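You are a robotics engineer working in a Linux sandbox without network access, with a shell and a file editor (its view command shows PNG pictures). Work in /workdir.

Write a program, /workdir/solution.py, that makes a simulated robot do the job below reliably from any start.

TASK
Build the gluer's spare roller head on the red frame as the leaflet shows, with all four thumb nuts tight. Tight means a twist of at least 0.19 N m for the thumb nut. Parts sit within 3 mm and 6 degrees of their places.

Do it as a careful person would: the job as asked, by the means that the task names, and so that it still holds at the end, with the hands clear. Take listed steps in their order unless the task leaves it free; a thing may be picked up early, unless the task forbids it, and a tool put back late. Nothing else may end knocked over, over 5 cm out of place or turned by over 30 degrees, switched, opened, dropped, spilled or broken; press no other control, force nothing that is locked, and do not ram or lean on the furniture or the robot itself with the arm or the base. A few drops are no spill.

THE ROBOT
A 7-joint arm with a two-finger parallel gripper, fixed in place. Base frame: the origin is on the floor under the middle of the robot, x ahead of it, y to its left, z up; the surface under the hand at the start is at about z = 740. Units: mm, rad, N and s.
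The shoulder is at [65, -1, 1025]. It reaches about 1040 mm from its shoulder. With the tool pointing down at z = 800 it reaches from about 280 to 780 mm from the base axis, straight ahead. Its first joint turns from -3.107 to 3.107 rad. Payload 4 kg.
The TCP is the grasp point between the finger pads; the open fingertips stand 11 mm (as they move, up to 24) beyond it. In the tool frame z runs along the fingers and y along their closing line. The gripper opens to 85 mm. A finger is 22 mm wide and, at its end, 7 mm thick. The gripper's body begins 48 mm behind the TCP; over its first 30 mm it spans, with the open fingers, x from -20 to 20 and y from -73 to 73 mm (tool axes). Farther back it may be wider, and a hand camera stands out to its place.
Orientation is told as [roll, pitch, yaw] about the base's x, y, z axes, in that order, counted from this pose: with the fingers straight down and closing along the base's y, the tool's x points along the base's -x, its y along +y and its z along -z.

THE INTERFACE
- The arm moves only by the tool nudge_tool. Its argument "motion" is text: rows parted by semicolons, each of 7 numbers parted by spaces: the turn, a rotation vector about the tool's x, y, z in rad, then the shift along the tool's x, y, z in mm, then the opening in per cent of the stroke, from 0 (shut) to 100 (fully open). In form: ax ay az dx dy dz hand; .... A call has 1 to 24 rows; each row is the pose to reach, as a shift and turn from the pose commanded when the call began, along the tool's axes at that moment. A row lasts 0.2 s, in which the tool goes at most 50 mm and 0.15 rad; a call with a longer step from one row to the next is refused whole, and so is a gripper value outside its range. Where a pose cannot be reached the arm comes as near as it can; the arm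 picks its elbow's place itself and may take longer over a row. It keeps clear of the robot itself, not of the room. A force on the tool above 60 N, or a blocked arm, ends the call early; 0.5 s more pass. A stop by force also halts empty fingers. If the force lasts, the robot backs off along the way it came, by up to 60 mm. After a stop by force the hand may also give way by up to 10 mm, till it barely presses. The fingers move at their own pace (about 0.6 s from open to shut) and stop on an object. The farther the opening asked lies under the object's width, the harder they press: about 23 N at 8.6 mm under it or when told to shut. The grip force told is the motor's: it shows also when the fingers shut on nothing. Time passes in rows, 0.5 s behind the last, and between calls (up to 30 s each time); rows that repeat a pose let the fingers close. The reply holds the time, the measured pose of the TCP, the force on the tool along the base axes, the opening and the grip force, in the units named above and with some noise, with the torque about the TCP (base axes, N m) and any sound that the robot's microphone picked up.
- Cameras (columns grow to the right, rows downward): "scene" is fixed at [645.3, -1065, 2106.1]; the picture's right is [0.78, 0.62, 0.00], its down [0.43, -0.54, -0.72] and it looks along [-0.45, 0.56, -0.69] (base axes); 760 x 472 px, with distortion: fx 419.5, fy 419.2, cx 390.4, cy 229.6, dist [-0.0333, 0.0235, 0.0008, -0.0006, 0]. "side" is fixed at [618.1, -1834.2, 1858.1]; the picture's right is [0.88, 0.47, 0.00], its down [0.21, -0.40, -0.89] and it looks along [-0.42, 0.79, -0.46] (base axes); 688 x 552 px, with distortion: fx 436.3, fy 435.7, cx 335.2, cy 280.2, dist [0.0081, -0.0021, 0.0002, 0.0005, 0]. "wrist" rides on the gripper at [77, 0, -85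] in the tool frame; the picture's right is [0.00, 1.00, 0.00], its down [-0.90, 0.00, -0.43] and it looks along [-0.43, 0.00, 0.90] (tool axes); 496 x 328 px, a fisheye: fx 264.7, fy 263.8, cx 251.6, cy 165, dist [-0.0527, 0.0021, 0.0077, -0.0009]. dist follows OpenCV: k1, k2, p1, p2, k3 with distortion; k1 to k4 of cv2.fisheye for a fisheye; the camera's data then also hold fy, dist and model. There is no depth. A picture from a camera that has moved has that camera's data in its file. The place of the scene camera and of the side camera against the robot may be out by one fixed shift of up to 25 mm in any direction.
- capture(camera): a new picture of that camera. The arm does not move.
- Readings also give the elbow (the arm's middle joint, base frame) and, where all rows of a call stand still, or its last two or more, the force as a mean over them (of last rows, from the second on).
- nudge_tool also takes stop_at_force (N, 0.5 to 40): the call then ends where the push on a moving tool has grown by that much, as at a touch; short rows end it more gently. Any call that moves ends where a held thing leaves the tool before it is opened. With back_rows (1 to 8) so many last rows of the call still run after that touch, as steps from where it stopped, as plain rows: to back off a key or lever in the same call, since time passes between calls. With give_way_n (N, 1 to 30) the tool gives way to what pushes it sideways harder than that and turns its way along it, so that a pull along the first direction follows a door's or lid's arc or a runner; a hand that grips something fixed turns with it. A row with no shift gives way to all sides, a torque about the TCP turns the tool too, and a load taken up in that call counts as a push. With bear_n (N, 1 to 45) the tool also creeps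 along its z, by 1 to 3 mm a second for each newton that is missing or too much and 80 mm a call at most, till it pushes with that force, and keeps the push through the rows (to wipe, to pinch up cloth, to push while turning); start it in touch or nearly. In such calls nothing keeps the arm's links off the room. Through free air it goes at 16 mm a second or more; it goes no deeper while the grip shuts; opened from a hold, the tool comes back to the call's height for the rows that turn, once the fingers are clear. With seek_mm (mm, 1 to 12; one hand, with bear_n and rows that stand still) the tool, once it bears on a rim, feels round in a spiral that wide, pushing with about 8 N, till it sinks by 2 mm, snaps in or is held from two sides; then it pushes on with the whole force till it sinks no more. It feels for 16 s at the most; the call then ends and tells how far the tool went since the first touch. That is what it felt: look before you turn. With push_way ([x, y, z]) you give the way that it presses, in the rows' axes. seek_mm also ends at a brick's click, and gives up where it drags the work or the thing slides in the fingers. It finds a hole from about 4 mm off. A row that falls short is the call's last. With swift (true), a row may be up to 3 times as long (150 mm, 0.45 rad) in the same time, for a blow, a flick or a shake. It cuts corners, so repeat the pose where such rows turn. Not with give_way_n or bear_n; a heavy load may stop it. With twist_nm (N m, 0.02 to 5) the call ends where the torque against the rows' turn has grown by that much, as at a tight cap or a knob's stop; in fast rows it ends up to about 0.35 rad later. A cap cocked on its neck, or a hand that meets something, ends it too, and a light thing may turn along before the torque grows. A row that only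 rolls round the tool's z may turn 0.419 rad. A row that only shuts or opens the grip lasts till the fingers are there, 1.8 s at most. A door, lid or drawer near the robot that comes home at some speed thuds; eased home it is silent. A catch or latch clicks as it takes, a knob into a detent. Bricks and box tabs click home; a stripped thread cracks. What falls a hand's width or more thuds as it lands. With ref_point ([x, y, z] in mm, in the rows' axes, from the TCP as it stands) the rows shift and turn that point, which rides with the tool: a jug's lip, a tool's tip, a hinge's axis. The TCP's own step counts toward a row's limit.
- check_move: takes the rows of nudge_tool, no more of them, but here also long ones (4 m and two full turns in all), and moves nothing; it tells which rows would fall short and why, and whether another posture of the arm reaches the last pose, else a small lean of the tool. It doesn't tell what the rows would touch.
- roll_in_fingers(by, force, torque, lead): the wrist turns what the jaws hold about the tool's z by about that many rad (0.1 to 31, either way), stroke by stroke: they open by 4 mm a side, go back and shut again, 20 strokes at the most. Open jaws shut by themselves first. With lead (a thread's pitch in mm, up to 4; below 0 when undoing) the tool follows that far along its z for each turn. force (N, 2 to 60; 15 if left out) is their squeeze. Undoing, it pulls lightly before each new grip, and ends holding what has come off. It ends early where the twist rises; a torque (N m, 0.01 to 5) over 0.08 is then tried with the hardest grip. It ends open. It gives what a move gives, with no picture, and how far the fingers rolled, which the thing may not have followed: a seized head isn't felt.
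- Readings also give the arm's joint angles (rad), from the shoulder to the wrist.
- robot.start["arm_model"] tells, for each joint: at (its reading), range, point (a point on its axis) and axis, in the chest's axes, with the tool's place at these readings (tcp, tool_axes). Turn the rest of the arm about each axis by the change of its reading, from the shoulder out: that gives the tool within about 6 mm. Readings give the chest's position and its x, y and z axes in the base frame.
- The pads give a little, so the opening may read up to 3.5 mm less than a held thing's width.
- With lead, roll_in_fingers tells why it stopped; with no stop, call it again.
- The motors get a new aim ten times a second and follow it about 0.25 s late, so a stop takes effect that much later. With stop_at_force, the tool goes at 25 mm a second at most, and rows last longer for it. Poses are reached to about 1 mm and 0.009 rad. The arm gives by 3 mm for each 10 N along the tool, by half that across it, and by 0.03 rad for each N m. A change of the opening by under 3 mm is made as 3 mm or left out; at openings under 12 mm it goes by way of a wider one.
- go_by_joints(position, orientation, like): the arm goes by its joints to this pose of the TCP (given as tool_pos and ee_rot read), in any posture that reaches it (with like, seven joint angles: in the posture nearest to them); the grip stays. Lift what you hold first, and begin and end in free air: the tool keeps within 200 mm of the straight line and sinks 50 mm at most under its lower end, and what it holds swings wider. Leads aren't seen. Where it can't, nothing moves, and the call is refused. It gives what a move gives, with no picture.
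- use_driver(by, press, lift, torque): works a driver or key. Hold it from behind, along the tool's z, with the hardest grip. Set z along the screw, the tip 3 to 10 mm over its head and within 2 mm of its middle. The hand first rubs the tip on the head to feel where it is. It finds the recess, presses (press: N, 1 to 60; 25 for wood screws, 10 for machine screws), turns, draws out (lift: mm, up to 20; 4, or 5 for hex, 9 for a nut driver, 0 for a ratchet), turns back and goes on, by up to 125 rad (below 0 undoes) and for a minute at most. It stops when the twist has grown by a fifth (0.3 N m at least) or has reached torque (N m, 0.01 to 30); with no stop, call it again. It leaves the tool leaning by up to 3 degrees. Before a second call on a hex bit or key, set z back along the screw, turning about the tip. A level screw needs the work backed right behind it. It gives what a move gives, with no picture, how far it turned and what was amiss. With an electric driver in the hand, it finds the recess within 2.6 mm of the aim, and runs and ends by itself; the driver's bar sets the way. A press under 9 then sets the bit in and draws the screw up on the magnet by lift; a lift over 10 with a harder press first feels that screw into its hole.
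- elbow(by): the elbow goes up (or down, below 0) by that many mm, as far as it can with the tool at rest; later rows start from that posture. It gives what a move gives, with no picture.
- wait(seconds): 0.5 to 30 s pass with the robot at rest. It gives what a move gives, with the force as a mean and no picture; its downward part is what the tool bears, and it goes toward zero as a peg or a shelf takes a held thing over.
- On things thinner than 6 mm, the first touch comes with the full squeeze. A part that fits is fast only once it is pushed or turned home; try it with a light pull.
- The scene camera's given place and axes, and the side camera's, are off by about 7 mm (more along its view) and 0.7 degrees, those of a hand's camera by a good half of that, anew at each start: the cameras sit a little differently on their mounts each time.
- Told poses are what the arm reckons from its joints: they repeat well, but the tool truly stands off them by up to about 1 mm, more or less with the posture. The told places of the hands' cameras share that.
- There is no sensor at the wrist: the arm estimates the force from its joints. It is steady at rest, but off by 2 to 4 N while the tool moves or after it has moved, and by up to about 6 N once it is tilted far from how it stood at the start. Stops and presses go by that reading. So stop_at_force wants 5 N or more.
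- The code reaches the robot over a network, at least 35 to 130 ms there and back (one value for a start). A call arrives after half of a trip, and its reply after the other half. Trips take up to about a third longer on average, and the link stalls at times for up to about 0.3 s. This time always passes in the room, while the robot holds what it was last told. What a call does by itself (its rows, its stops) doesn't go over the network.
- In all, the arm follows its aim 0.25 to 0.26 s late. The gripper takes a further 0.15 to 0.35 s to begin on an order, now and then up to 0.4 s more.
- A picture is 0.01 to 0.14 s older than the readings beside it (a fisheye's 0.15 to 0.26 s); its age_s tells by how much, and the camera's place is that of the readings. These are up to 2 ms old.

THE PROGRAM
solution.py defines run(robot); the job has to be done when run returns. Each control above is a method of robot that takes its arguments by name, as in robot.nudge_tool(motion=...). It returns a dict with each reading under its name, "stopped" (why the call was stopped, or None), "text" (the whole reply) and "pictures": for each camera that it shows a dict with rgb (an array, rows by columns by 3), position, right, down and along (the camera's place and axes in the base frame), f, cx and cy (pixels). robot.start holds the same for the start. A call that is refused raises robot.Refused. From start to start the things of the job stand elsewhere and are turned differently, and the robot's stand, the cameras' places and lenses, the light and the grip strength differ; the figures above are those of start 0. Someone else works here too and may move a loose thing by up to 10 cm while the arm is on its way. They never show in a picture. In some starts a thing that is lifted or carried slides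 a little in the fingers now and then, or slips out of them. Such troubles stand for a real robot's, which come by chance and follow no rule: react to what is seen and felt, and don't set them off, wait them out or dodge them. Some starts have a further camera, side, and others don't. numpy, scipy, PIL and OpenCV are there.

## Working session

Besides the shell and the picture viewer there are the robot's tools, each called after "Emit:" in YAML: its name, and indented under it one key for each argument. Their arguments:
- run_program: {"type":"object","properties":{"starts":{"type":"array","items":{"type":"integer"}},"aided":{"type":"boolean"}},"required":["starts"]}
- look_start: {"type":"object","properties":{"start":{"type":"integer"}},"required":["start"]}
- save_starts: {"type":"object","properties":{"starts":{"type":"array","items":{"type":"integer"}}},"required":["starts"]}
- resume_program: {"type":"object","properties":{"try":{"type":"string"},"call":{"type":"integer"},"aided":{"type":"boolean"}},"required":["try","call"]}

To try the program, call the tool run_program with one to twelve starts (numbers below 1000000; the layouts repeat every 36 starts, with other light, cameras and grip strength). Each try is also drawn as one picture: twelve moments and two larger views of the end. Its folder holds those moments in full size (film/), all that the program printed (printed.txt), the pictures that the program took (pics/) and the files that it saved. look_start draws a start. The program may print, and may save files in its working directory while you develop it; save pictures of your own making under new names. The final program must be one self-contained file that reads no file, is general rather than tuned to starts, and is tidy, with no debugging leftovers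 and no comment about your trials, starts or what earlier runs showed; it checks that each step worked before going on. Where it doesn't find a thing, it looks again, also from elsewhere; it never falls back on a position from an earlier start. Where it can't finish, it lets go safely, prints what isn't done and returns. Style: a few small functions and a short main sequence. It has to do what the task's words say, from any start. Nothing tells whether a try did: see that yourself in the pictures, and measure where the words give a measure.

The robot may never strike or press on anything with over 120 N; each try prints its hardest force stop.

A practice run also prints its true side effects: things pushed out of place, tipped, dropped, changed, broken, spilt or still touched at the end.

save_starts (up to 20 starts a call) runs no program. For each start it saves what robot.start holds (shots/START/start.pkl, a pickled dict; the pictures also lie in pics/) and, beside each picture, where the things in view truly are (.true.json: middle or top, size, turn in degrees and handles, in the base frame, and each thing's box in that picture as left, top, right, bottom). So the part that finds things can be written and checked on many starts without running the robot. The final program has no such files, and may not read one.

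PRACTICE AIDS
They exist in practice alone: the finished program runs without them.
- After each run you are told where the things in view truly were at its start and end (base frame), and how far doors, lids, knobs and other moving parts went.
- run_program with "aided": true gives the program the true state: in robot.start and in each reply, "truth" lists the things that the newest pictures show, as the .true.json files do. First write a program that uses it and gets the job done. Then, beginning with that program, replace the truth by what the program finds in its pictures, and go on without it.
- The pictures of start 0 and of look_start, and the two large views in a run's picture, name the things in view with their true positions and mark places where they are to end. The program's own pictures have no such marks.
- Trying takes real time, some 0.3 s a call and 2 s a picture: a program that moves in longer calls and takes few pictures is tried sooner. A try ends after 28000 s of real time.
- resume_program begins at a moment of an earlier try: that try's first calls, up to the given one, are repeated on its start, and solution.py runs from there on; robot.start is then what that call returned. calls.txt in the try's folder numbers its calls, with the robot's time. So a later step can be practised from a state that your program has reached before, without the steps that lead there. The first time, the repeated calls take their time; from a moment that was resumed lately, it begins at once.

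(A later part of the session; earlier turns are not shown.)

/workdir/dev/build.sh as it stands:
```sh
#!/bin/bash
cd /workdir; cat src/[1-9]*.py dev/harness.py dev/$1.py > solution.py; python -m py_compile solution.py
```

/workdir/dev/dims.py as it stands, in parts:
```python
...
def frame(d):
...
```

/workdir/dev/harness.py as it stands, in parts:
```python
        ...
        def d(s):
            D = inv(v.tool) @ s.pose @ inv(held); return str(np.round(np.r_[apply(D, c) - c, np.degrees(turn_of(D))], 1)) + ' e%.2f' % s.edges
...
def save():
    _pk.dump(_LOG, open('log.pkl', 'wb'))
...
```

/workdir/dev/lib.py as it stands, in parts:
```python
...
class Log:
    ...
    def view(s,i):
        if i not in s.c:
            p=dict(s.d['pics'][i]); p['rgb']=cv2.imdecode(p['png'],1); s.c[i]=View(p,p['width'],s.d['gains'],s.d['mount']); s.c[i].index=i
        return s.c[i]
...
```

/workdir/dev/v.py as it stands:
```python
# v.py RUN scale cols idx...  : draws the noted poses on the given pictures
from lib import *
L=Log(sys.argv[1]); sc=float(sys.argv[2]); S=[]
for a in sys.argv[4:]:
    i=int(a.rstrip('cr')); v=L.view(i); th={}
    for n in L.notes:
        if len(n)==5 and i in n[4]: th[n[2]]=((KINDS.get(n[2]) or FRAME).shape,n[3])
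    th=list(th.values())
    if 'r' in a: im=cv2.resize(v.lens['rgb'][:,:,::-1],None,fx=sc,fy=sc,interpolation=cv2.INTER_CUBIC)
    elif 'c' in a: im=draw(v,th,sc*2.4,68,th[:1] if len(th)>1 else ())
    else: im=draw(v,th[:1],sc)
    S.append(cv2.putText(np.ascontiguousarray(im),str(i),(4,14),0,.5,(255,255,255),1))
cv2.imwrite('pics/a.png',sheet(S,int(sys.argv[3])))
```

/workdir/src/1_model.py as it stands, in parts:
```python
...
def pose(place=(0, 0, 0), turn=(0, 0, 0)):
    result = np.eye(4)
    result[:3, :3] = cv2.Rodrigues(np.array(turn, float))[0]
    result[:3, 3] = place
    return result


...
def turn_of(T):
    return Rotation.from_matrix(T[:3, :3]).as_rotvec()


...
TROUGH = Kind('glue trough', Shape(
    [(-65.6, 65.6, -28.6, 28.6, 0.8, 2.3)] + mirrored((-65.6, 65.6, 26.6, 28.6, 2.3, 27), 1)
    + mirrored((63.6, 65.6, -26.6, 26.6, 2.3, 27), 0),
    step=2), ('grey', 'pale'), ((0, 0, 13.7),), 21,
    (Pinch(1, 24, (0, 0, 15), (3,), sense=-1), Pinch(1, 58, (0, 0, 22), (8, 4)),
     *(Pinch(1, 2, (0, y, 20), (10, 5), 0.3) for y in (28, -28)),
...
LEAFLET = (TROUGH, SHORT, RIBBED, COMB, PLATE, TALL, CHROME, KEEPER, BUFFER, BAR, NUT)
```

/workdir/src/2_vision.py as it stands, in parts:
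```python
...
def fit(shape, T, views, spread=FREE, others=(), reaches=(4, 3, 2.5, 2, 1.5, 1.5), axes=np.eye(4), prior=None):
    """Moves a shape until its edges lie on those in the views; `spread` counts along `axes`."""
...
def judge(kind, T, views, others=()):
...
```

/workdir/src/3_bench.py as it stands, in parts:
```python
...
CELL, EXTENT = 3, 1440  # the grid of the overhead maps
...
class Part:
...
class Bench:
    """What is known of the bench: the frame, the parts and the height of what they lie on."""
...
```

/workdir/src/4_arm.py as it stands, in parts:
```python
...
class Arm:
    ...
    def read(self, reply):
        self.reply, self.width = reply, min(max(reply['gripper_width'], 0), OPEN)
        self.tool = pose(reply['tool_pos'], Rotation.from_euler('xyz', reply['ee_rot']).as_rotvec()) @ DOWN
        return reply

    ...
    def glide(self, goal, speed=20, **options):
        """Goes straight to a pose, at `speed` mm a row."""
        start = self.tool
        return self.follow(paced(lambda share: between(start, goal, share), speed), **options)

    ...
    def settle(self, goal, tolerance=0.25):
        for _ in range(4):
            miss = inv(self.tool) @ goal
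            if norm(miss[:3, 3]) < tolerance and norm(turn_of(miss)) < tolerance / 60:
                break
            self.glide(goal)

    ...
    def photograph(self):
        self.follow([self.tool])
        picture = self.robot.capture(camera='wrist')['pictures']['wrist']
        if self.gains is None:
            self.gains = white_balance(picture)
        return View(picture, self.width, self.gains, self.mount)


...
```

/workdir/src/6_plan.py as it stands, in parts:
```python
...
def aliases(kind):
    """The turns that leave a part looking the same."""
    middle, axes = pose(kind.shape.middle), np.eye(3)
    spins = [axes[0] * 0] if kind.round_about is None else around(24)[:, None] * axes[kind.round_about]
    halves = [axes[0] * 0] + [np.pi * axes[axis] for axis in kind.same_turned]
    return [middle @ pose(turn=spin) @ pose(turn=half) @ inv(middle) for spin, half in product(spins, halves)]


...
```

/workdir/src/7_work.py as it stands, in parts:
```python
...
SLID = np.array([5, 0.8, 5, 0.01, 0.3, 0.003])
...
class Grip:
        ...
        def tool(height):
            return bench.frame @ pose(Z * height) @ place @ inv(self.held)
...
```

```bash
cd /workdir && for s in 5 9 13; do echo "#### $s"; cut -c1-170 runs/021_start$s/log.txt | head -70; done
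```

```text
#### 5
p15 state missing [] 221 MB 50 cpu
p18 == glue trough [813. 194. 763.] tilt 0 merit 0.82 t 123.4
p18 plan w2 o16 lean10 c0.0 > w2 o16 lean10 c0.4 at [521. 282. 739.] tip [65. -1.  7.] False
p18 grip 1.03 2.6 33.5
p19 hand [ 0.1  0.2 -0.  -0.  -0.  -0. ] e0.65
p22 == glue trough [522. 281. 754.] tilt 0 merit 0.76 t 180.9
p22 plan w24 o10 lean0 c0.2 > w24 o16 lean0 c0.5 at [420. 381. 754.] tip [ 0.  0. 12.] True
p22 grip 0.36 29.7 0.1
p23 hand [-0.3 -0.2  0.   0.   0.   0. ] e0.66
p23 frame [ 0.1 -0.4 -0.1 -0.1] e0.57 l1330
p24 hand [0.1 0.  0.  0.  0.  0. ] e0.61
p24 frame [-0.2 -0.4  0.   0. ] e0.51 l2731
p24 lowered 3.16 11.51
p24 probe 0.9 0 3.16 3.36 [-0.6, -0.8, 0.2]
p24 probe -0.9 0 3.36 3.26 [-0.8, -0.5, -0.5]
p24 probe 1.8 0 3.26 2.26 [0.6, -0.7, -0.6]
p24 probe -1.8 0 2.26 3.26 [-0.7, -1.0, 1.3]
p24 probe 0 0.8 3.26 2.76 [-0.8, -0.1, 0.7]
p24 probe 0 -0.8 2.76 3.36 [-0.2, -0.4, 0.4]
p24 probe 1 0.8 3.36 3.06 [0.1, -0.5, 0.6]
p24 probe -1 0.8 3.06 2.36 [-0.4, -0.7, 1.2]
p24 probe -1 -0.8 2.36 3.46 [-1.1, -0.3, 0.8]
p24 probe 1 -0.8 3.46 2.86 [-0.4, -1.1, -0.2]
p24 probe 0 1.6 2.86 2.96 [-0.5, -0.2, 0.2]
p24 probe 0 -1.6 2.96 3.56 [-0.2, -0.5, 0.7]
p24 probe 2.7 0 3.56 3.06 [-0.3, 0.1, 0.0]
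p24 probe -2.7 0 3.06 2.36 [-0.6, 0.2, 0.6]
p26 frame [0.  0.6 0.2 0. ] e0.59 l7234
p26 check shift 3.5 tilt 2.7 [-0.8 -0.4  3.4] e0.63 l3039
p29 == glue trough [422. 383. 771.] tilt 3 merit 0.67 t 373.7
p29 check shift 4.3 tilt 2.8 [-2.6 -0.1  3.4] e1.00 l0
p29 plan w24 o10 lean0 c0.5 > w24 o16 lean0 c0.5 at [420. 381. 754.] tip [ 0.  0. 12.] True
p29 grip 0.71 30.4 0.0
p30 hand [-0.2  0.   0.   0.  -0.   0. ] e0.41 SLID [ 3.3 -0.2  1.5  0.4  4.5 -0.1] e0.64
p30 frame [ 0.1 -0.3 -0.2 -0. ] e0.60 l1233
p31 hand [ 0.  0.  0.  0. -0. -0.] e0.60
p31 frame [-0.  -0.3  0.1  0. ] e0.48 l2930
p31 lowered 2.73 11.71
p33 frame [0.  0.8 0.1 0. ] e0.60 l7288
p33 check shift 4.0 tilt 3.3 [0.6 0.2 3.9] e0.74 l3034
p36 == glue trough [420. 380. 771.] tilt 3 merit 0.63 t 472.9
p36 check shift 3.8 tilt 3.0 [0.5 0.3 3.7] e1.00 l0
p36 plan w24 o10 lean0 c0.5 > w24 o16 lean0 c0.5 at [420. 381. 754.] tip [ 0.  0. 12.] True
p36 grip 0.45 30.0 0.0
p37 hand [-0.3 -0.4  0.   0.  -0.  -0. ] e0.47
p37 frame [-0.  -0.2 -0.2 -0. ] e0.61 l1320
p38 hand [-0.  0.  0.  0. -0. -0.] e0.39 SLID [ 0.3 -0.4 -1.   0.7 -4.4 -0.2] e0.63
p38 frame [ 0.2 -0.1  0.1  0. ] e0.49 l2808
p38 headroom 0.49
p39 hand [ 0.  -0.1 -0.   0.  -0.  -0. ] e0.61 SLID [-1.3  0.2  0.2  0.3  0.2 -0.3] e0.73
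p39 frame [-0.4  0.2  0.2  0. ] e0.58 l2576
p39 headroom 0.43
p40 hand [-0. -0. -0.  0. -0. -0.] e0.73
p40 frame [ 0.3 -0.  -0.1  0. ] e0.57 l2664
p40 headroom 0.43
p40 lowered 3.8 10.73
p40 probe 0.9 0 3.8 5.1 [-0.3, -0.3, 0.9]
p40 probe -0.9 0 5.1 4.2 [-0.6, -0.7, -0.1]
p40 probe 1.8 0 4.2 5.2 [0.5, -0.1, 0.2]
p40 probe -1.8 0 5.2 4.6 [-0.2, -1.1, 0.6]
p40 probe 0 0.8 4.6 4.4 [-0.1, -0.9, 0.1]
p40 probe 0 -0.8 4.4 5.0 [0.6, -0.5, 0.0]
p40 probe 1 0.8 5.0 3.7 [1.3, 0.2, 4.4]
p40 probe -1 0.8 3.7 4.8 [-0.2, -1.5, -0.1]
p40 probe -1 -0.8 4.8 5.8 [0.3, -0.6, 0.6]
p40 probe 1 -0.8 5.8 5.7 [-0.7, -0.3, 0.5]
p40 probe 0 1.6 5.7 5.7 [0.7, -0.2, 1.6]
p40 probe 0 -1.6 5.7 5.6 [-0.1, -0.2, 0.7]
p40 probe 2.7 0 5.6 5.3 [0.2, -0.2, 1.7]
p40 probe -2.7 0 5.3 4.6 [0.2, -0.5, -0.5]
#### 9
p15 state missing [] 221 MB 53 cpu
p18 == glue trough [778.  89. 763.] tilt 0 merit 0.85 t 132.0
p18 plan w58 o72 lean10 c0.1 > w58 o72 lean10 c0.4 at [ 747. -161.  739.] tip [ 1.  0. 14.] False
p18 grip 0.82 58.0 38.9
p19 hand [-0.8 -0.2 -0.  -0.  -0.   0. ] e0.61
p22 == glue trough [ 748. -159.  754.] tilt 0 merit 0.82 t 189.1
p22 plan w24 o10 lean0 c0.1 > w24 o16 lean0 c0.5 at [481. 282. 754.] tip [ 0.  0. 12.] True
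p22 grip 0.74 30.4 0.0
p23 hand [-0.3  0.1  0.   0.  -0.   0. ] e0.55 SLID [-0.2  0.  -0.1  0.3 -1.6  0.1] e0.78
p23 frame [ 0.3 -0.3 -0.1 -0.2] e0.59 l1598
p24 hand [-0.  0. -0.  0. -0.  0.] e0.70
p24 frame [0.2 0.3 0.2 0.3] e0.45 l3026
p24 lowered 3.31 11.61
p24 probe 0.9 0 3.31 3.51 [0.5, 2.0, -0.1]
p24 probe -0.9 0 3.51 4.91 [-0.3, -1.3, -0.1]
p24 probe 1.8 0 4.91 4.61 [-1.9, -1.1, -0.9]
p24 probe -1.8 0 4.61 4.51 [-0.2, -0.5, -0.7]
p24 probe 0 0.8 4.51 4.81 [-1.2, -1.4, -1.0]
p24 probe 0 -0.8 4.81 4.11 [-0.8, -0.5, -0.2]
p24 probe 1 0.8 4.11 4.31 [-0.6, -1.6, -0.8]
p24 probe -1 0.8 4.31 4.41 [0.6, -1.9, -1.4]
p24 probe -1 -0.8 4.41 4.21 [-0.7, 0.5, -0.8]
p24 probe 1 -0.8 4.21 4.01 [-0.6, -0.4, -0.1]
p24 probe 0 1.6 4.01 4.31 [-0.3, -1.5, -1.2]
p24 probe 0 -1.6 4.31 4.01 [-0.3, -0.8, -1.5]
p24 probe 2.7 0 4.01 3.01 [-0.3, -0.8, -1.4]
p24 probe -2.7 0 3.01 3.61 [0.2, -1.6, 1.9]
p26 frame [-0.4 -0.2 -0.3  0.1] e0.57 l7998
p26 check shift 5.4 tilt 5.5 [-1.4  2.4  4.6] e0.67 l2473
p29 == glue trough [485. 282. 773.] tilt 7 merit 0.63 t 399.4
p29 check shift 6.9 tilt 7.4 [-2.5  3.2  5.6] e1.00 l0
p29 end 221 MB 92 cpu
#### 13
p15 state missing [] 224 MB 48 cpu
p18 == glue trough [804. 271. 759.] tilt 4 merit 0.76 t 119.3
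p18 plan w58 o72 lean16 c0.2 > w58 o72 lean20 c0.4 at [556. 465. 739.] tip [-3.  0. 14.] False
p18 grip 0.43 58.0 37.4
p19 hand [-0.3  0.4  0.  -0.  -0.  -0. ] e0.47 SLID [-0.5 -0.1  5.5  0.4 -2.2 -0. ] e0.62
p22 == glue trough [554. 467. 753.] tilt 0 merit 0.80 t 174.6
p22 plan w24 o10 lean0 c0.0 > w24 o16 lean0 c0.5 at [374. 362. 754.] tip [ 0.  0. 12.] True
p22 grip 0.61 30.4 0.0
p23 hand [ 0.6  0.1 -0.   0.  -0.   0. ] e0.72
p23 frame [-0.2 -0.  -0.  -0.1] e0.53 l1308
p24 hand [ 0.  0. -0.  0. -0.  0.] e0.67
p24 frame [ 0.1 -0.1  0.1  0.1] e0.52 l2573
p24 lowered 3.54 10.86
p24 probe 0.9 0 3.54 3.44 [-0.7, -0.2, 1.0]
p24 probe -0.9 0 3.44 4.34 [0.0, -0.5, 0.6]
p24 probe 1.8 0 4.34 3.64 [0.1, 0.2, 0.6]
p24 probe -1.8 0 3.64 4.84 [-0.3, -0.4, 0.5]
p24 probe 0 0.8 4.84 4.44 [0.2, -0.5, -0.9]
p24 probe 0 -0.8 4.44 4.64 [-1.3, 0.1, 0.9]
p24 probe 1 0.8 4.64 4.64 [0.6, -1.8, 0.2]
p24 probe -1 0.8 4.64 4.24 [-0.7, 0.7, 1.2]
p24 probe -1 -0.8 4.24 4.14 [1.2, -0.6, -0.2]
p24 probe 1 -0.8 4.14 4.04 [0.7, -0.3, 0.1]
p24 probe 0 1.6 4.04 3.94 [-0.8, 0.2, -0.6]
p24 probe 0 -1.6 3.94 4.04 [-2.1, -0.1, 0.5]
p24 probe 2.7 0 4.04 3.54 [-1.2, -0.7, -0.6]
p24 probe -2.7 0 3.54 4.74 [-1.4, -0.4, 0.4]
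p26 frame [-0.   0.   0.1  0.1] e0.56 l6967
p26 check shift 7.0 tilt 0.2 [1.6 2.2 6.5] e0.51 l3057
p29 == glue trough [374. 366. 773.] tilt 6 merit 0.61 t 376.7
p29 check shift 6.8 tilt 6.1 [2.  3.4 5.5] e1.00 l0
p29 plan w24 o10 lean0 c0.4 > w24 o16 lean0 c0.5 at [375. 362. 754.] tip [ 0.  0. 12.] True
p29 grip 0.57 29.4 0.0
p30 hand [-0.1 -0.4 -0.   0.   0.   0. ] e0.24 SLID [-0.  -0.5 15.   0.4  0.9 -0.2] e0.47
p30 frame [-0.3  0.2 -0.2 -0.2] e0.44 l1706
p31 hand [ 0. -0.  0.  0. -0. -0.] e0.46
p31 frame [ 0.1 -0.4  0.   0.2] e0.48 l2850
p31 lowered 0.1 10.68
p33 frame [ 0.3  0.4  0.1 -0. ] e0.57 l7089
p33 check shift 5.6 tilt 0.0 [1.9 2.1 4.8] e0.53 l2995
p36 == glue trough [374. 366. 773.] tilt 6 merit 0.61 t 463.0
p36 check shift 6.8 tilt 6.2 [2.4 2.8 5.7] e1.00 l0
p36 plan w24 o10 lean0 c0.4 > w24 o16 lean0 c0.5 at [375. 362. 754.] tip [ 0.  0. 12.] True
p36 grip 0.81 29.4 0.0
p37 hand [ 0.6 -0.1  0.  -0.   0.   0. ] e0.26 SLID [ 1.  -0.2  6.5  0.1 -4.   0.1] e0.48
p37 frame [-0.4  0.1 -0.2 -0.1] e0.50 l1565
p38 hand [ 0.2 -0.1  0.   0.   0.   0. ] e0.47
p38 frame [ 0.4 -0.3  0.1  0.1] e0.54 l2530
p38 lowered 0.5 11.07
p40 frame [0.  0.1 0.  0.1] e0.57 l7082
p40 check shift 5.3 tilt 5.0 [0.6 3.3 4.1] e0.59 l3004
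p43 == glue trough [373. 365. 773.] tilt 6 merit 0.64 t 552.8
p43 check shift 6.7 tilt 6.0 [0.7 3.6 5.7] e1.00 l0
p43 plan w24 o10 lean0 c0.4 > w24 o16 lean0 c0.5 at [375. 362. 754.] tip [ 0.  0. 12.] True
p43 grip 0.47 29.4 0.0
p44 hand [-0.2 -0.1  0.   0.  -0.  -0. ] e0.31 SLID [-1.  -0.1  9.7  0.2  0.2 -0.1] e0.45
p44 frame [-0.3  0.2 -0.1 -0.2] e0.49 l1599
p45 hand [ 0.1  0.  -0.   0.  -0.  -0. ] e0.43
p45 frame [-0.  -0.2  0.2  0.1] e0.50 l2754
p45 lowered -0.35 11.69
p47 frame [ 0.3 -0.   0.   0. ] e0.56 l7008
p47 check shift 5.0 tilt 5.0 [0.6 2.7 4.1] e0.58 l3009
p50 == glue trough [373. 365. 773.] tilt 6 merit 0.62 t 636.1
p50 check shift 6.5 tilt 6.0 [0.7 3.1 5.6] e1.00 l0
p50 plan w24 o10 lean0 c0.4 > w24 o16 lean0 c0.5 at [375. 362. 754.] tip [ 0.  0. 12.] True
p50 grip 0.93 30.1 0.2
p51 hand [-0.3 -0.5  0.  -0.  -0.  -0. ] e0.29 SLID [-1.4 -0.3  8.6  0.1 -1.3 -0. ] e0.45
p51 frame [-0.2  0.3 -0.3 -0.2] e0.50 l1605
p52 hand [-0.  0. -0.  0. -0.  0.] e0.43
p52 frame [ 0.3 -0.2  0.2  0.1] e0.52 l2696
```

View /workdir/start0/pics/000_wrist.png

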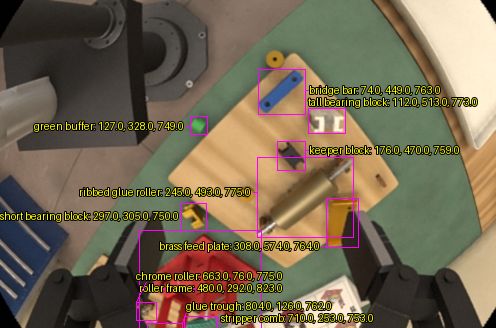

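```bash
cd /workdir && ls runs/021_start5 runs/021_start5/film | head -40; cat runs/021_start5/printed.txt | head -20; ls dev pics | head -100
```

```text
runs/021_start5:
calls.txt
film
film.png
log.pkl
log.txt
pics
printed.txt
solution.py

runs/021_start5/film:
00_0s.png
01_23s.png
02_62s.png
03_113s.png
04_150s.png
05_233s.png
06_289s.png
07_409s.png
08_506s.png
09_623s.png
10_866s.png
11_952s.png
Stopped: there is no way to take hold of the glue trough. Not built in: glue trough, short bearing block, short bearing block, ribbed glue roller, stripper comb, feed plate, tall bearing block, tall bearing block, chrome roller, keeper block, keeper block, green buffer, green buffer, bridge bar, bridge bar, thumb nut, thumb nut, thumb nut, thumb nut
dev:
ba.py
base.py
build.sh
cal.pkl
cam.py
col.py
col2.py
col3.py
core.py
dims.py
dims2.py
harness.py
leaf.py
lib.py
mkres.py
mounts.pkl
none.py
ortho.py
par.sh
quick.py
res0.pkl
res11.pkl
res12.pkl
res14.pkl
res16.pkl
res17.pkl
res19.pkl
res3.pkl
res4.pkl
rs.py
sh7.py
show.py
stat.py
t1.py
t10.py
t11.py
t12.py
t13.py
t14.py
t15.py
t16.py
t17.py
t18.py
t19.py
t2.py
t20.py
t21.py
t22.py
t3.py
t4.py
t5.py
t6.py
t7.py
t8.py
t9.py
try7.py
v.py
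x1.py
x2.py
x3.py
x4.py
x5.py
x6.py

pics:
a.png
b.png
c.png
m0.png
m11.png
m12.png
m14.png
m19.png
m3.png
```

```bash
cd /workdir && python dev/v.py 021_start5 1.9 2 22r 23r 24r 25r && cp pics/a.png pics/b.png && python dev/v.py 021_start13 1.9 2 23r 24r 26r 27r; cat dev/t20.py dev/t22.py dev/t11.py
```

```text
from t11 import *
L=Log('019_start11'); B=bench_at(L,15)
from scipy.spatial import cKDTree
tree=cKDTree(FRAME.shape.skin)
for i in (19,20,21):
    v=L.view(i); T=inv(B.frame)@v.tool
    print(i,np.round(T[:3,3],1),np.round(T[:3,0],2),np.round(T[:3,2],2))
    sk=gripper(24).skin; d,j=tree.query(apply(T,sk))
    for k in np.argsort(d)[:200:40]: print('   ',round(d[k],1),np.round(sk[k]),np.round(FRAME.shape.skin[j[k]]))
from t11 import *
for run in sys.argv[1:]:
  L=Log(run)
  for j,n in enumerate(L.notes):
    if n[1]=='check' and n[2]=='glue trough':
        B=bench_at(L,n[0]); V=[L.view(i) for i in n[4]]
        p=[p for p in B.parts if p.kind is TROUGH][0]; p.pose=n[3]
        B.follow_frame(V); seat=TROUGH.seats[0]
        find_at_seat(B,p,seat,V); s,t=seat_error(B,p,seat)
        print(run,np.round(s@B.frame[:3,:3],1),round(np.degrees(t),1),'frame z %.1f'%(B.frame[2,3]-740))
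from lib import *
def bench_at(L,pic):
    st=[n for n in L.notes if n[1]=='state' and n[0]<=pic][-1][2]; B=L.bench(st)
    m=[n for n in L.notes if n[1]=='maps' and n[0]<=pic][-1]
    B.corner=m[2]; steps=np.arange(EXTENT//CELL)*CELL+CELL//2
    B.cells=np.dstack([*np.meshgrid(B.corner[0]+steps,B.corner[1]+steps),np.zeros((len(steps),)*2)])
    B.ground=m[3]+740.; B.bare=m[4]; B.area=m[5]; B.boards=m[6]
    return B
if __name__=='__main__':
    L=Log('013_start4'); B=bench_at(L,22)
    p=[p for p in B.parts if p.kind is TROUGH][0]
    p.pose=[n for n in L.notes if n[1]=='inspect'][0][3]
    R=[Relief(B,m,p) for m in (0,2,4)]
    S=lying(p,R,[])
    print(len(S.grasps))
    for i,g in enumerate(S.grasps):
        if np.isfinite(S.costs[i].min()): print(g.pinch.width,g.pinch.middle,np.round(np.degrees(angle(g.tool[:3,2],-Z))),np.round(g.tool[:3,3]),S.costs[i].min().round(2),S.hold(i).cost)
    for pin in TROUGH.pinches: print(pin.width,pin.middle,sorted({round(np.degrees(angle(g.tool[:3,2],-Z))) for g in S.grasps if g.pinch is pin}))
```

View /workdir/pics/b.png

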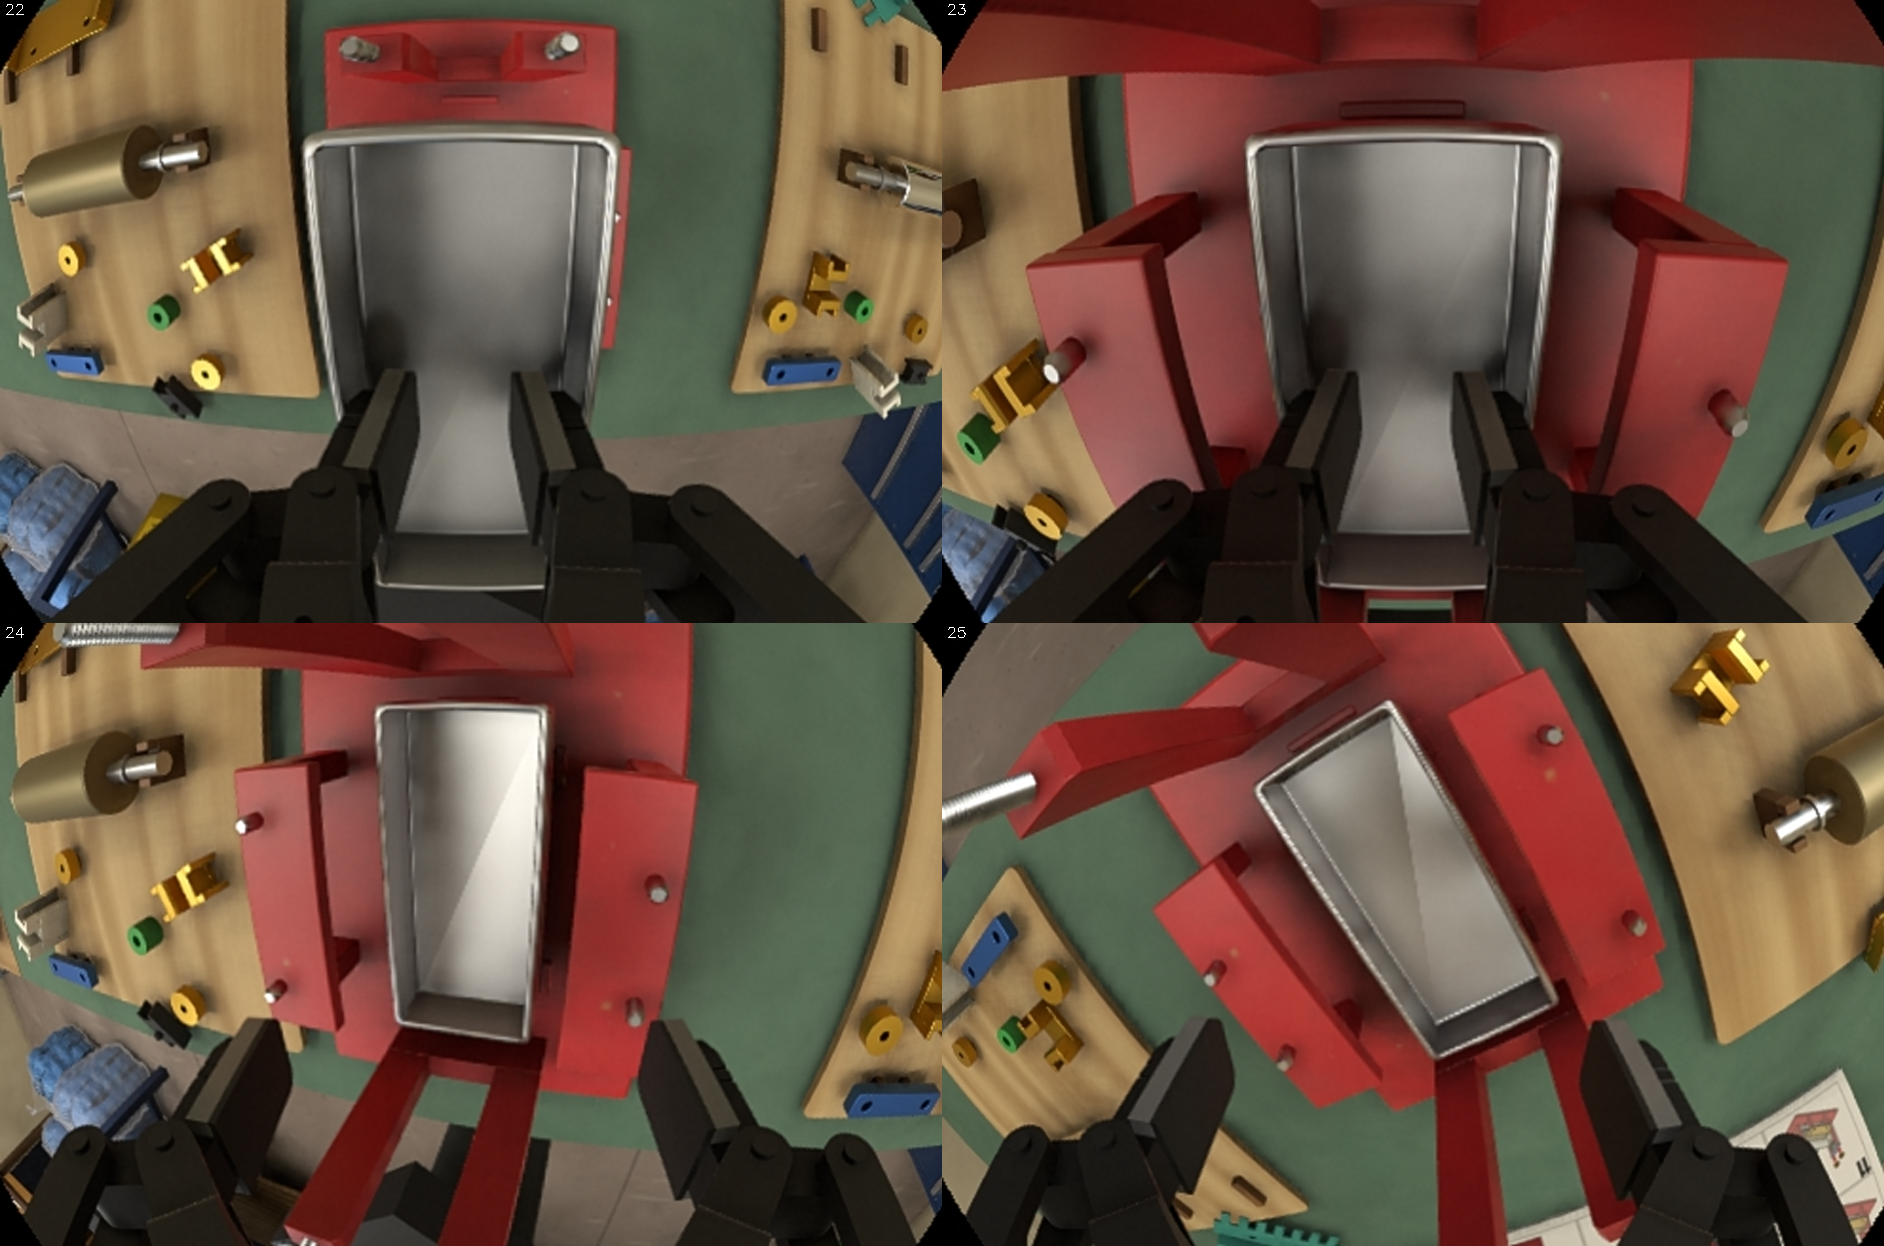

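```bash
cd /workdir && grep -n capture runs/021_start5/calls.txt | sed -n 22,26p; awk 'NR>=98 && NR<=135' runs/021_start5/calls.txt | cut -c1-200; cat shots/5/pics/*wrist*.true.json 2>/dev/null | head -c 1500; ls shots; cat dev/x6.py; cat dev/x5.py | head -30
```

```text
95:95 181.0 s capture
109:109 210.2 s capture
118:118 223.2 s capture
224:224 344.3 s capture
229:229 353.6 s capture
98 197.3 s nudge_tool
99 199.1 s nudge_tool
100 201.5 s nudge_tool
101 203.5 s nudge_tool
102 205.6 s nudge_tool
103 206.4 s nudge_tool
104 207.1 s nudge_tool
105 207.9 s nudge_tool
106 208.7 s nudge_tool
107 209.4 s nudge_tool
108 210.2 s nudge_tool
109 210.2 s capture
110 211.4 s nudge_tool
111 212.2 s nudge_tool
112 212.9 s nudge_tool
113 213.7 s nudge_tool
114 220.9 s nudge_tool
115 221.7 s nudge_tool
116 222.4 s nudge_tool
117 223.2 s nudge_tool
118 223.2 s capture
119 224.4 s nudge_tool
120 225.1 s nudge_tool
121 225.9 s nudge_tool
122 226.6 s nudge_tool
123 230.4 s nudge_tool
124 231.1 s nudge_tool
125 231.9 s nudge_tool
126 232.7 s nudge_tool
127 233.4 s nudge_tool
128 234.3 s nudge_tool
129 236.7 s nudge_tool
130 237.5 s nudge_tool
131 238.2 s nudge_tool
132 239.0 s nudge_tool
133 239.9 s nudge_tool
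134 240.7 s nudge_tool
135 243.3 s nudge_tool
{"time_s": 0.0, "things": [{"name": "roller frame", "centre": [420.0, 381.0, 823.0], "size": [230.0, 160.0, 166.0], "yaw": -134.0, "tilt": 0, "foot_top_z": [740.0, 906.0], "box": [195, 248, 310, 338]}, {"name": "glue trough", "centre": [812.0, 194.0, 762.0], "size": [132.0, 58.0, 27.0], "yaw": -45.0, "tilt": 0, "foot_top_z": [749.0, 776.0]}, {"name": "short bearing block", "centre": [294.0, 480.0, 760.0], "size": [21.0, 41.0, 22.0], "yaw": -111.0, "tilt": 0, "foot_top_z": [749.0, 771.0], "box": [291, 245, 309, 267]}, {"name": "tall bearing block", "centre": [130.0, 590.0, 773.0], "size": [21.0, 41.0, 48.0], "yaw": -72.0, "tilt": 0, "foot_top_z": [749.0, 796.0], "box": [356, 177, 377, 211]}, {"name": "keeper block", "centre": [164.0, 449.0, 758.0], "size": [21.0, 41.0, 20.0], "yaw": 148.0, "tilt": 22, "foot_top_z": [740.0, 775.0], "box": [278, 194, 303, 218]}, {"name": "green buffer", "centre": [227.0, 493.0, 758.0], "size": [20.0, 20.0, 18.0], "yaw": 41.0, "tilt": 0, "foot_top_z": [749.0, 766.0], "box": [303, 226, 315, 238]}, {"name": "bridge bar", "centre": [108.0, 549.0, 763.0], "size": [18.0, 74.0, 10.0], "yaw": 46.0, "tilt": 0, "foot_top_z": [758.0, 768.0], "box": [328, 164, 365, 197]}, {"name": "short bearing block", "centre": [575.0, 186.0, 760.0], "size": [21.0, 41.0, 22.0], "yaw": -45.0, "tilt": 0, "foot_top_z": [749.0, 771.0], "box": [177, 312, 195, 325]}, {"name": "tall bearing block", "centre": [581.0, 71.0, 773.0], "size": [21.0, 41.0, 48.0], "yaw": 173.0, "tilt":0
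1
10
11
12
13
14
15
16
17
18
19
2
3
4
5
6
7
8
9
LEAFLET_ALL = LEAFLET
_build_in = build_in
def build_in(arm, bench, kind, seat):
    if kind is RIBBED: raise Trouble('enough')
    return _build_in(arm, bench, kind, seat)
_grip=Arm.grip
def _g(self,o):
    if o==0: self.photograph()
    _grip(self,o)
    if o==0: self.photograph()
Arm.grip=_g
def run(robot):
    try:
        arm=Arm(robot); bench=survey(arm); DEBUG('state',bench)
        build_in(arm,bench,COMB,COMB.seats[0])
    finally: save()
```

```bash
cd /workdir && for s in 6 17 7 10 18 19; do echo "#### $s"; awk '/== short/{exit} {print}' runs/021_start$s/log.txt | grep -v probe | cut -c1-150 | head -42; done; for s in 0 1 3 4 8 11 12 14 15 16; do echo "## 019 $s"; awk '/== short/{exit} {print}' runs/019_start$s/log.txt | grep -E "lowered|check|seek" | head -3| cut -c1-150; done
```

```text
#### 6
p15 state missing [] 223 MB 59 cpu
p18 == glue trough [793. 205. 753.] tilt 0 merit 0.77 t 119.6
p18 plan w58 o72 lean20 c0.2 > w58 o72 lean20 c0.4 at [631. 332. 739.] tip [-3.  0. 14.] False
p18 grip 1.37 58.0 32.6
p19 hand [ 0.5  0.3 -0.   0.   0.  -0. ] e0.60
p22 == glue trough [631. 332. 754.] tilt 0 merit 0.74 t 175.6
p22 plan w24 o10 lean0 c0.0 > w24 o16 lean0 c0.5 at [466. 209. 754.] tip [ 0.  0. 12.] True
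p22 grip 0.9 30.4 0.0
p23 hand [-0.1  0.2  0.   0.   0.  -0. ] e0.66
p23 frame [-0.1 -0.1 -0.  -0.1] e0.59 l1421
p24 hand [ 0.1  0.1  0.   0.   0.  -0. ] e0.65
p24 frame [ 0.1 -0.4  0.   0.2] e0.52 l2728
p24 lowered 1.77 11.55
p26 frame [ 0.1  0.6 -0.2  0.1] e0.57 l6989
p26 check shift 0.5 tilt 0.3 [ 0.3  0.3 -0. ] e0.70 l2817
#### 17
p15 state missing [] 226 MB 54 cpu
p18 == glue trough [813. 332. 759.] tilt 4 merit 0.80 t 130.1
p18 plan w58 o72 lean26 c0.2 > w58 o72 lean30 c0.7 at [725.  13. 739.] tip [-4.  0. 15.] False
p18 grip 0.92 58.0 28.3
p19 hand [-1.3  0.1 -0.   0.  -0.  -0. ] e0.57 SLID [-0.2  0.2 -0.9  0.1 -1.8 -0. ] e0.63
p22 == glue trough [726.  14. 753.] tilt 0 merit 0.80 t 185.7
p22 plan w24 o10 lean0 c0.0 > w24 o16 lean0 c0.5 at [423. 431. 754.] tip [ 0.  0. 12.] True
p22 grip 0.6 29.6 0.0
p23 hand [-0. -0. -0.  0. -0. -0.] e0.59
p23 frame [ 0.3 -0.1 -0.1 -0.2] e0.52 l1447
p24 hand [-0. -0. -0.  0. -0. -0.] e0.55
p24 frame [0.2 0.6 0.1 0.2] e0.56 l2950
p24 lowered 3.04 11.1
p26 frame [-0.5 -0.5 -0.   0.1] e0.57 l7205
p26 check shift 0.8 tilt 0.2 [0.5 0.5 0.1] e0.76 l2871
#### 7
p15 state missing [] 222 MB 48 cpu
p18 == glue trough [835.  68. 763.] tilt 0 merit 0.78 t 120.6
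p18 plan w58 o72 lean20 c0.1 > w58 o72 lean20 c0.4 at [621. 324. 739.] tip [-3.  0. 14.] False
p18 grip 0.5 58.0 34.6
p19 hand [ 0.1  0.5  0.   0.  -0.  -0. ] e0.62 SLID [-0.4 -0.4  5.9  0.6 -1.9  0.1] e0.71
p22 == glue trough [619. 324. 754.] tilt 0 merit 0.81 t 172.0
p22 plan w24 o10 lean0 c0.0 > w24 o16 lean0 c0.5 at [432. 230. 754.] tip [ 0.  0. 12.] True
p22 grip 0.46 30.1 0.0
p23 hand [-0.4 -0.1 -0.   0.  -0.  -0. ] e0.64
p23 frame [ 0.3 -0.2 -0.  -0. ] e0.63 l1464
p24 hand [ 0. -0. -0.  0. -0.  0.] e0.62
p24 frame [0.2 0.4 0.3 0.1] e0.53 l2865
p24 lowered 2.74 10.73
p26 frame [-0.6 -0.1 -0.1  0.1] e0.52 l6920
p26 check shift 3.4 tilt 2.6 [ 0.3 -0.   3.4] e0.70 l2869
p29 == glue trough [432. 230. 771.] tilt 3 merit 0.66 t 268.4
p29 check shift 3.2 tilt 2.6 [ 0.5 -0.   3.2] e1.00 l0
p29 plan w24 o10 lean0 c0.5 > w24 o16 lean0 c0.5 at [432. 230. 754.] tip [ 0.  0. 12.] True
p29 grip 0.65 29.4 0.1
p30 hand [-0.1 -0.2 -0.   0.   0.  -0. ] e0.61 SLID [-0.8 -0.3 -0.7  0.7 -2.  -0.1] e0.73
p30 frame [ 0.3 -0.1 -0.1 -0.2] e0.56 l1533
p31 hand [ 0. -0.  0.  0. -0. -0.] e0.67
p31 frame [ 0.  -0.1  0.3  0.1] e0.51 l2687
p31 lowered 1.14 11.48
p33 frame [-0.3  0.2 -0.2  0.1] e0.55 l7035
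p33 check shift 0.5 tilt 0.2 [-0.3 -0.3  0.3] e0.71 l2827
#### 10
p15 state missing [] 222 MB 66 cpu
p18 == glue trough [758. 218. 763.] tilt 0 merit 0.78 t 119.6
p18 plan w58 o72 lean10 c0.0 > w58 o72 lean10 c0.3 at [711. -53. 739.] tip [-1.  0. 14.] False
p18 grip 0.51 58.1 27.5
p19 hand [ 0.   0.1 -0.  -0.  -0.   0. ] e0.57
p22 == glue trough [711. -52. 754.] tilt 0 merit 0.75 t 172.1
p22 plan w24 o10 lean0 c0.0 > w24 o16 lean0 c0.5 at [400. 419. 754.] tip [ 0.  0. 12.] True
p22 grip 0.42 30.0 0.1
p23 hand [-0.2  0.5  0.   0.  -0.   0. ] e0.55 SLID [-0.8  0.3  0.6 -1.  -1.2  0. ] e0.71
p23 frame [-0.5  0.2 -0.1 -0.1] e0.54 l1458
p24 hand [ 0.1  0.2 -0.  -0.  -0.  -0. ] e0.64
p24 frame [ 0.4 -0.5  0.1  0.3] e0.49 l2769
p24 lowered 2.76 11.19
p26 frame [-0.3  0.2 -0.2 -0.1] e0.57 l7369
p26 check shift 2.9 tilt 5.0 [ 0.4 -0.2  2.9] e0.74 l2895
p29 == glue trough [400. 419. 771.] tilt 6 merit 0.60 t 265.9
p29 check shift 3.8 tilt 5.5 [ 0.7 -0.1  3.7] e1.00 l0
p29 plan w24 o10 lean0 c0.5 > w24 o16 lean0 c0.5 at [400. 419. 753.] tip [ 0.  0. 12.] True
p29 grip 0.48 30.0 0.1
p30 hand [-0.4  0.3  0.  -0.  -0.  -0. ] e0.36 SLID [-1.2  0.8 16.2 -0.2 -0.5 -0. ] e0.49
p30 frame [ 0.1  0.3  0.2 -0.1] e0.53 l1662
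p31 hand [ 0.  0.  0.  0. -0. -0.] e0.47
p31 frame [-0.2 -0.6  0.1  0.2] e0.44 l3101
p31 lowered 0.33 11.13
p33 frame [ 0.3  0.5 -0.3 -0.1] e0.57 l7303
p33 check shift 5.9 tilt 5.4 [1.6 1.5 5.5] e0.73 l2917
p36 == glue trough [400. 421. 774.] tilt 6 merit 0.62 t 360.8
p36 check shift 6.7 tilt 5.9 [1.5 1.4 6.4] e1.00 l0
p36 plan w24 o10 lean0 c0.4 > w24 o16 lean0 c0.5 at [400. 419. 753.] tip [ 0.  0. 12.] True
p36 grip 0.74 29.6 0.0
p37 hand [ 0.6 -0.3  0.   0.   0.  -0. ] e0.43
p37 frame [-0.2  0.6  0.2 -0.2] e0.55 l1379
p38 hand [ 0.  0. -0.  0.  0. -0.] e0.39 SLID [ 0.7  0.3 10.3  0.1  4.3 -0.2] e0.47
p38 frame [ 0.2 -1.   0.   0.3] e0.48 l2828
p39 hand [-0.  0.  0.  0.  0. -0.] e0.46
p39 frame [ 0.   0.1  0.1 -0.2] e0.42 l2688
p39 lowered -0.81 12.06
p41 frame [-0.   0.3 -0.3  0.1] e0.57 l7262
p41 check shift 4.1 tilt 5.5 [-0.   2.5  3.2] e0.74 l2898
p44 == glue trough [398. 421. 772.] tilt 6 merit 0.63 t 462.5
p44 check shift 4.9 tilt 6.1 [0.1 2.5 4.2] e1.00 l0
p44 plan w24 o10 lean0 c0.5 > w24 o16 lean0 c0.5 at [400. 419. 754.] tip [ 0.  0. 12.] True
#### 18
p15 state missing [] 224 MB 52 cpu
p18 == glue trough [796. 151. 763.] tilt 0 merit 0.82 t 122.3
p18 plan w58 o72 lean10 c0.1 > w58 o72 lean10 c0.3 at [595. 396. 739.] tip [-1.  0. 14.] False
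p18 grip 1.03 58.0 38.3
p19 hand [-0.5  0.3  0.   0.   0.  -0. ] e0.58
p22 == glue trough [596. 396. 754.] tilt 0 merit 0.79 t 177.9
p22 plan w24 o10 lean0 c0.0 > w24 o16 lean0 c0.5 at [462. 295. 754.] tip [ 0.  0. 12.] True
p22 grip 0.83 30.5 0.1
p23 hand [-0.2 -0.1 -0.  -0.   0.  -0. ] e0.48 SLID [-1.5  0.2  3.5  0.5 -2.9  0.1] e0.55
p23 frame [-0.4 -0.2 -0.1  0.1] e0.55 l1535
p24 hand [ 0.  0.  0.  0. -0.  0.] e0.59
p24 frame [ 0.2 -0.1  0.1 -0.1] e0.57 l2799
p24 lowered 0.29 11.02
p26 frame [ 0.   0.3 -0.2 -0.1] e0.59 l7458
p26 check shift 3.0 tilt 3.3 [ 0.5 -0.2  3. ] e0.71 l2999
p29 == glue trough [462. 294. 771.] tilt 3 merit 0.70 t 266.1
p29 check shift 3.2 tilt 3.3 [ 0.7 -0.3  3.2] e1.00 l0
p29 plan w24 o10 lean0 c0.5 > w24 o16 lean0 c0.5 at [462. 295. 754.] tip [ 0.  0. 12.] True
p29 grip 1.46 30.0 0.1
p30 hand [-0.7  0.4 -0.  -0.   0.  -0. ] e0.38 SLID [-2.2 -0.  -4.4  0.1 -6.9 -0.1] e0.54
p30 frame [-0.  -0.2  0.2  0.2] e0.52 l1560
p30 headroom 3.15
p30 TROUBLE the glue trough has shifted too far in the fingers
p30 again missing [] 224 MB 76 cpu
p33 == glue trough [462. 295. 770.] tilt 3 merit 0.70 t 323.3
p33 check shift 2.5 tilt 3.0 [ 0.5 -0.1  2.5] e1.00 l0
p33 plan w24 o10 lean0 c0.5 > w24 o16 lean0 c0.5 at [462. 295. 754.] tip [ 0.  0. 12.] True
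p33 grip 0.57 30.0 0.0
p34 hand [-0.4  0.  -0.  -0.   0.   0. ] e0.42
p34 frame [-0.2  0.3 -0.1 -0.2] e0.53 l1361
p35 hand [ 0.1 -0.  -0.  -0.   0.   0. ] e0.43
p35 frame [-0.1 -0.7  0.   0.1] e0.54 l3072
p35 lowered 4.14 11.28
p37 frame [ 0.5  0.8  0.  -0. ] e0.55 l7472
p37 check shift 7.1 tilt 0.2 [-0.3 -1.6  6.9] e0.55 l3176
p40 == glue trough [459. 293. 771.] tilt 6 merit 0.71 t 525.3
p40 check shift 4.7 tilt 6.4 [-0.6 -3.6  3.1] e1.00 l0
p40 plan w24 o10 lean0 c0.5 > w24 o16 lean0 c0.5 at [462. 295. 754.] tip [ 0.  0. 12.] True
p40 grip 0.86 29.5 0.1
p41 hand [ 0.2  0.9  0.  -0.   0.   0. ] e0.37
p41 frame [-0.3  0.  -0.1  0. ] e0.58 l1272
p42 hand [ 0.3 -0.1  0.  -0.   0.   0. ] e0.32
#### 19
p15 state missing [] 222 MB 74 cpu
p18 == glue trough [808. 354. 754.] tilt 0 merit 0.75 t 123.5
p18 plan w2 o16 lean20 c0.1 > w2 o16 lean20 c0.5 at [747. -20. 739.] tip [-65.  -1.  12.] False
p18 grip 1.36 2.7 27.2
p19 hand [-0.3  0.5  0.  -0.   0.   0. ] e0.52 SLID [-1.1  1.2  0.9 -0.1  0.6  0.1] e0.65
p22 == glue trough [748. -20. 754.] tilt 0 merit 0.80 t 178.7
p22 plan w24 o10 lean0 c0.0 > w24 o16 lean0 c0.5 at [451. 426. 754.] tip [ 0.  0. 12.] True
p22 grip 0.37 30.4 0.0
p23 hand [ 0.4  0.1 -0.  -0.   0.   0. ] e0.60 SLID [ 0.4  0.3 -1.3 -0.1 -0.3 -0.1] e0.75
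p23 frame [ 0.4  0.3 -0.1  0.1] e0.62 l1379
p24 hand [ 0. -0.  0. -0. -0. -0.] e0.67
p24 frame [-0.5  0.   0.1 -0.1] e0.55 l2700
p24 lowered 4.67 11.06
p24 lowered 3.37 11.06
p25 hand [ 1.  -1.2 -0.  -0.  -0.  -0. ] e0.43 SLID [-0.   0.3 13.4 -0.5  0.7 -0.1] e0.57
p25 frame [ 0.1  0.  -0.   0. ] e0.56 l2873
p26 hand [ 0.1 -1.5  0.  -0.  -0.  -0. ] e0.37 SLID [-0.4 -0.  14.2  0.2 -2.2  0.1] e0.65
p26 frame [ 0.  -0.1  0.1 -0.1] e0.54 l2848
p27 hand [ 0.  -1.4  0.  -0.   0.  -0. ] e0.35 SLID [-0.2 -0.3 13.9  0.4 -2.1  0.1] e0.70
p27 frame [-0.2 -0.1 -0.1 -0. ] e0.57 l2878
p27 lowered 0.04 -2.24
p29 frame [ 0.5 -0.3  0.   0.2] e0.53 l6891
p29 check shift 0.3 tilt 1.5 [ 0.2  0.1 -0.2] e0.75 l2869
## 019 0
p38 lowered 4.34 11.9
p38 seek [6.59 1.04 0.92] stopped in row 2: it sank and bears again, or is held from two sides; 
p40 check shift 9.1 tilt 4.9 [8.  1.  4.2] e0.62 l2948
## 019 1
p70 lowered 4.29 11.9
p70 seek [-0.64 -0.25  1.49] 
p72 check shift 0.8 tilt 1.8 [-0.4 -0.3  0.7] e0.57 l2695
## 019 3
## 019 4
p32 lowered 4.29 11.9
p32 seek [0.24 0.73 2.49] stopped in row 2: it sank and bears again, or is held from two sides; 
p34 check shift 3.3 tilt 3.8 [-0.2  1.9  2.7] e0.59 l2731
## 019 8
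p25 lowered 3.43 11.9
p25 seek [ 3.09 -0.9   2.84] 
p27 check shift 1.4 tilt 1.6 [ 0.9 -0.9 -0.6] e0.71 l2902
## 019 11
p22 lowered 5.13 5.9
p22 seek [-1.97  0.48 -4.47] stopped in row 2: it sank and bears again, or is held from two sides; 
p24 check shift 2.3 tilt 3.5 [1.1 1.7 1.1] e0.57 l2701
## 019 12
p24 lowered 5.35 11.9
p24 seek [-1.91  0.31  0.96] stopped in row 2: it sank and bears again, or is held from two sides; 
p26 check shift 0.5 tilt 0.6 [-0.5  0.  -0.2] e0.68 l2724
## 019 14
p66 lowered 2.63 11.9
p66 seek [-2.43 -1.34  1.83] 
p68 check shift 0.8 tilt 0.1 [ 0.1 -0.3  0.7] e0.62 l2584
## 019 15
p24 lowered 5.78 11.9
p24 seek [1.03 0.69 2.08] stopped in row 2: it sank and bears again, or is held from two sides; 
p26 check shift 4.4 tilt 4.0 [ 0.4 -0.5  4.3] e0.67 l3012
## 019 16
p24 lowered 1.76 11.9
p26 check shift 4.6 tilt 2.8 [ 1.7 -0.   4.2] e0.62 l2766
```

```bash
cd /workdir && cat > dev/mkhold.py <<'EOF'
# mkhold.py RUN PIC extra : writes dev/rs.py that restores the state with a part in hand at picture index PIC
from t11 import *
import base64,zlib
run,pic=sys.argv[1],int(sys.argv[2]); L=Log(run)
st=[n for n in L.notes if n[1]=='state' and n[0]<=pic][-1]; m=[n for n in L.notes if n[1]=='maps' and n[0]<=pic][-1]
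h=[n for n in L.notes if n[1]=='hand' and n[4]==[pic]][-1]; f=[n for n in L.notes if n[1]=='frame' and n[4]==[pic]][-1]
held=inv(L.view(pic).tool)@h[3]
blob=base64.b64encode(zlib.compress(pickle.dumps((st[2],m[2:7],L.d['mount'],L.d['gains'],held,f[3],h[2])))).decode()
open('dev/rs.py','w').write(f'''
import base64 as _b64, zlib as _zl
def restore(arm):
    st, m, arm.mount, arm.gains, held, frame, name = _pk.loads(_zl.decompress(_b64.b64decode("{blob}")))
    K = {{k.name: k for k in LEAFLET}}; B = Bench(m[0] + EXTENT // 2); B.frame = frame
    B.parts = [Part(K[n], T, seat) for n, T, seat in st[1]]
    B.ground, B.bare, B.area, B.boards = m[1] + 740., m[2], m[3], m[4]
    return B, held, [p for p in B.parts if p.kind.name == name][0]
'''+open(f'dev/{sys.argv[3]}.py').read())
EOF
cat > dev/x7.py <<'EOF'
def run(robot):
    try:
        arm=Arm(robot); B,held,part=restore(arm); arm.opening=30
        seat=B.frame@pose(TROUGH.seats[0])
        goal=min((seat@a@inv(held) for a in aliases(TROUGH)),key=lambda g:norm(g-arm.tool))
        def at(x,y,z): return pose(B.frame[:3,:3]@(x,y,z))@goal
        def where(): return np.round((arm.tool-goal)[:3,3]@B.frame[:3,:3],1)
        print('start',where(),np.round(np.degrees(turn_of(inv(goal)@arm.tool)),2))
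        def see(tag):
            v=arm.photograph(); T=fit(TROUGH.shape,v.tool@held,[v],SLID,axes=v.tool,reaches=(8,6,4,3,2,1.5,1.5))
            D=inv(B.frame)@T; r=np.degrees(turn_of(inv(B.frame)@T@inv(inv(B.frame)@goal@held)))
            print(tag,'p%d'%v.index,'tool',where(),'trough',np.round(D[:3,3]-TROUGH.seats[0],1),np.round(r,1),'e%.2f'%judge(TROUGH,T,[v]).edges,arm.reply['wrist_force'],round(arm.width,1))
        see('first')
        for x,y in [(0,0),(-1.2,0),(1.2,0),(0,1),(0,-1),(0,0)]:
            arm.settle(at(x,y,10))
            ok=arm.glide(at(x,y,-1),0.5,stop_at_force=5)
            print(arm.reply['stopped'],arm.reply['wrist_force'],arm.reply['ft_torque'])
            see((x,y))
            arm.glide(at(x,y,11),2)
            see('  up')
    finally: save()
EOF
python dev/mkhold.py 021_start5 23 x7 && dev/build.sh rs
```

```text
(no output)
```

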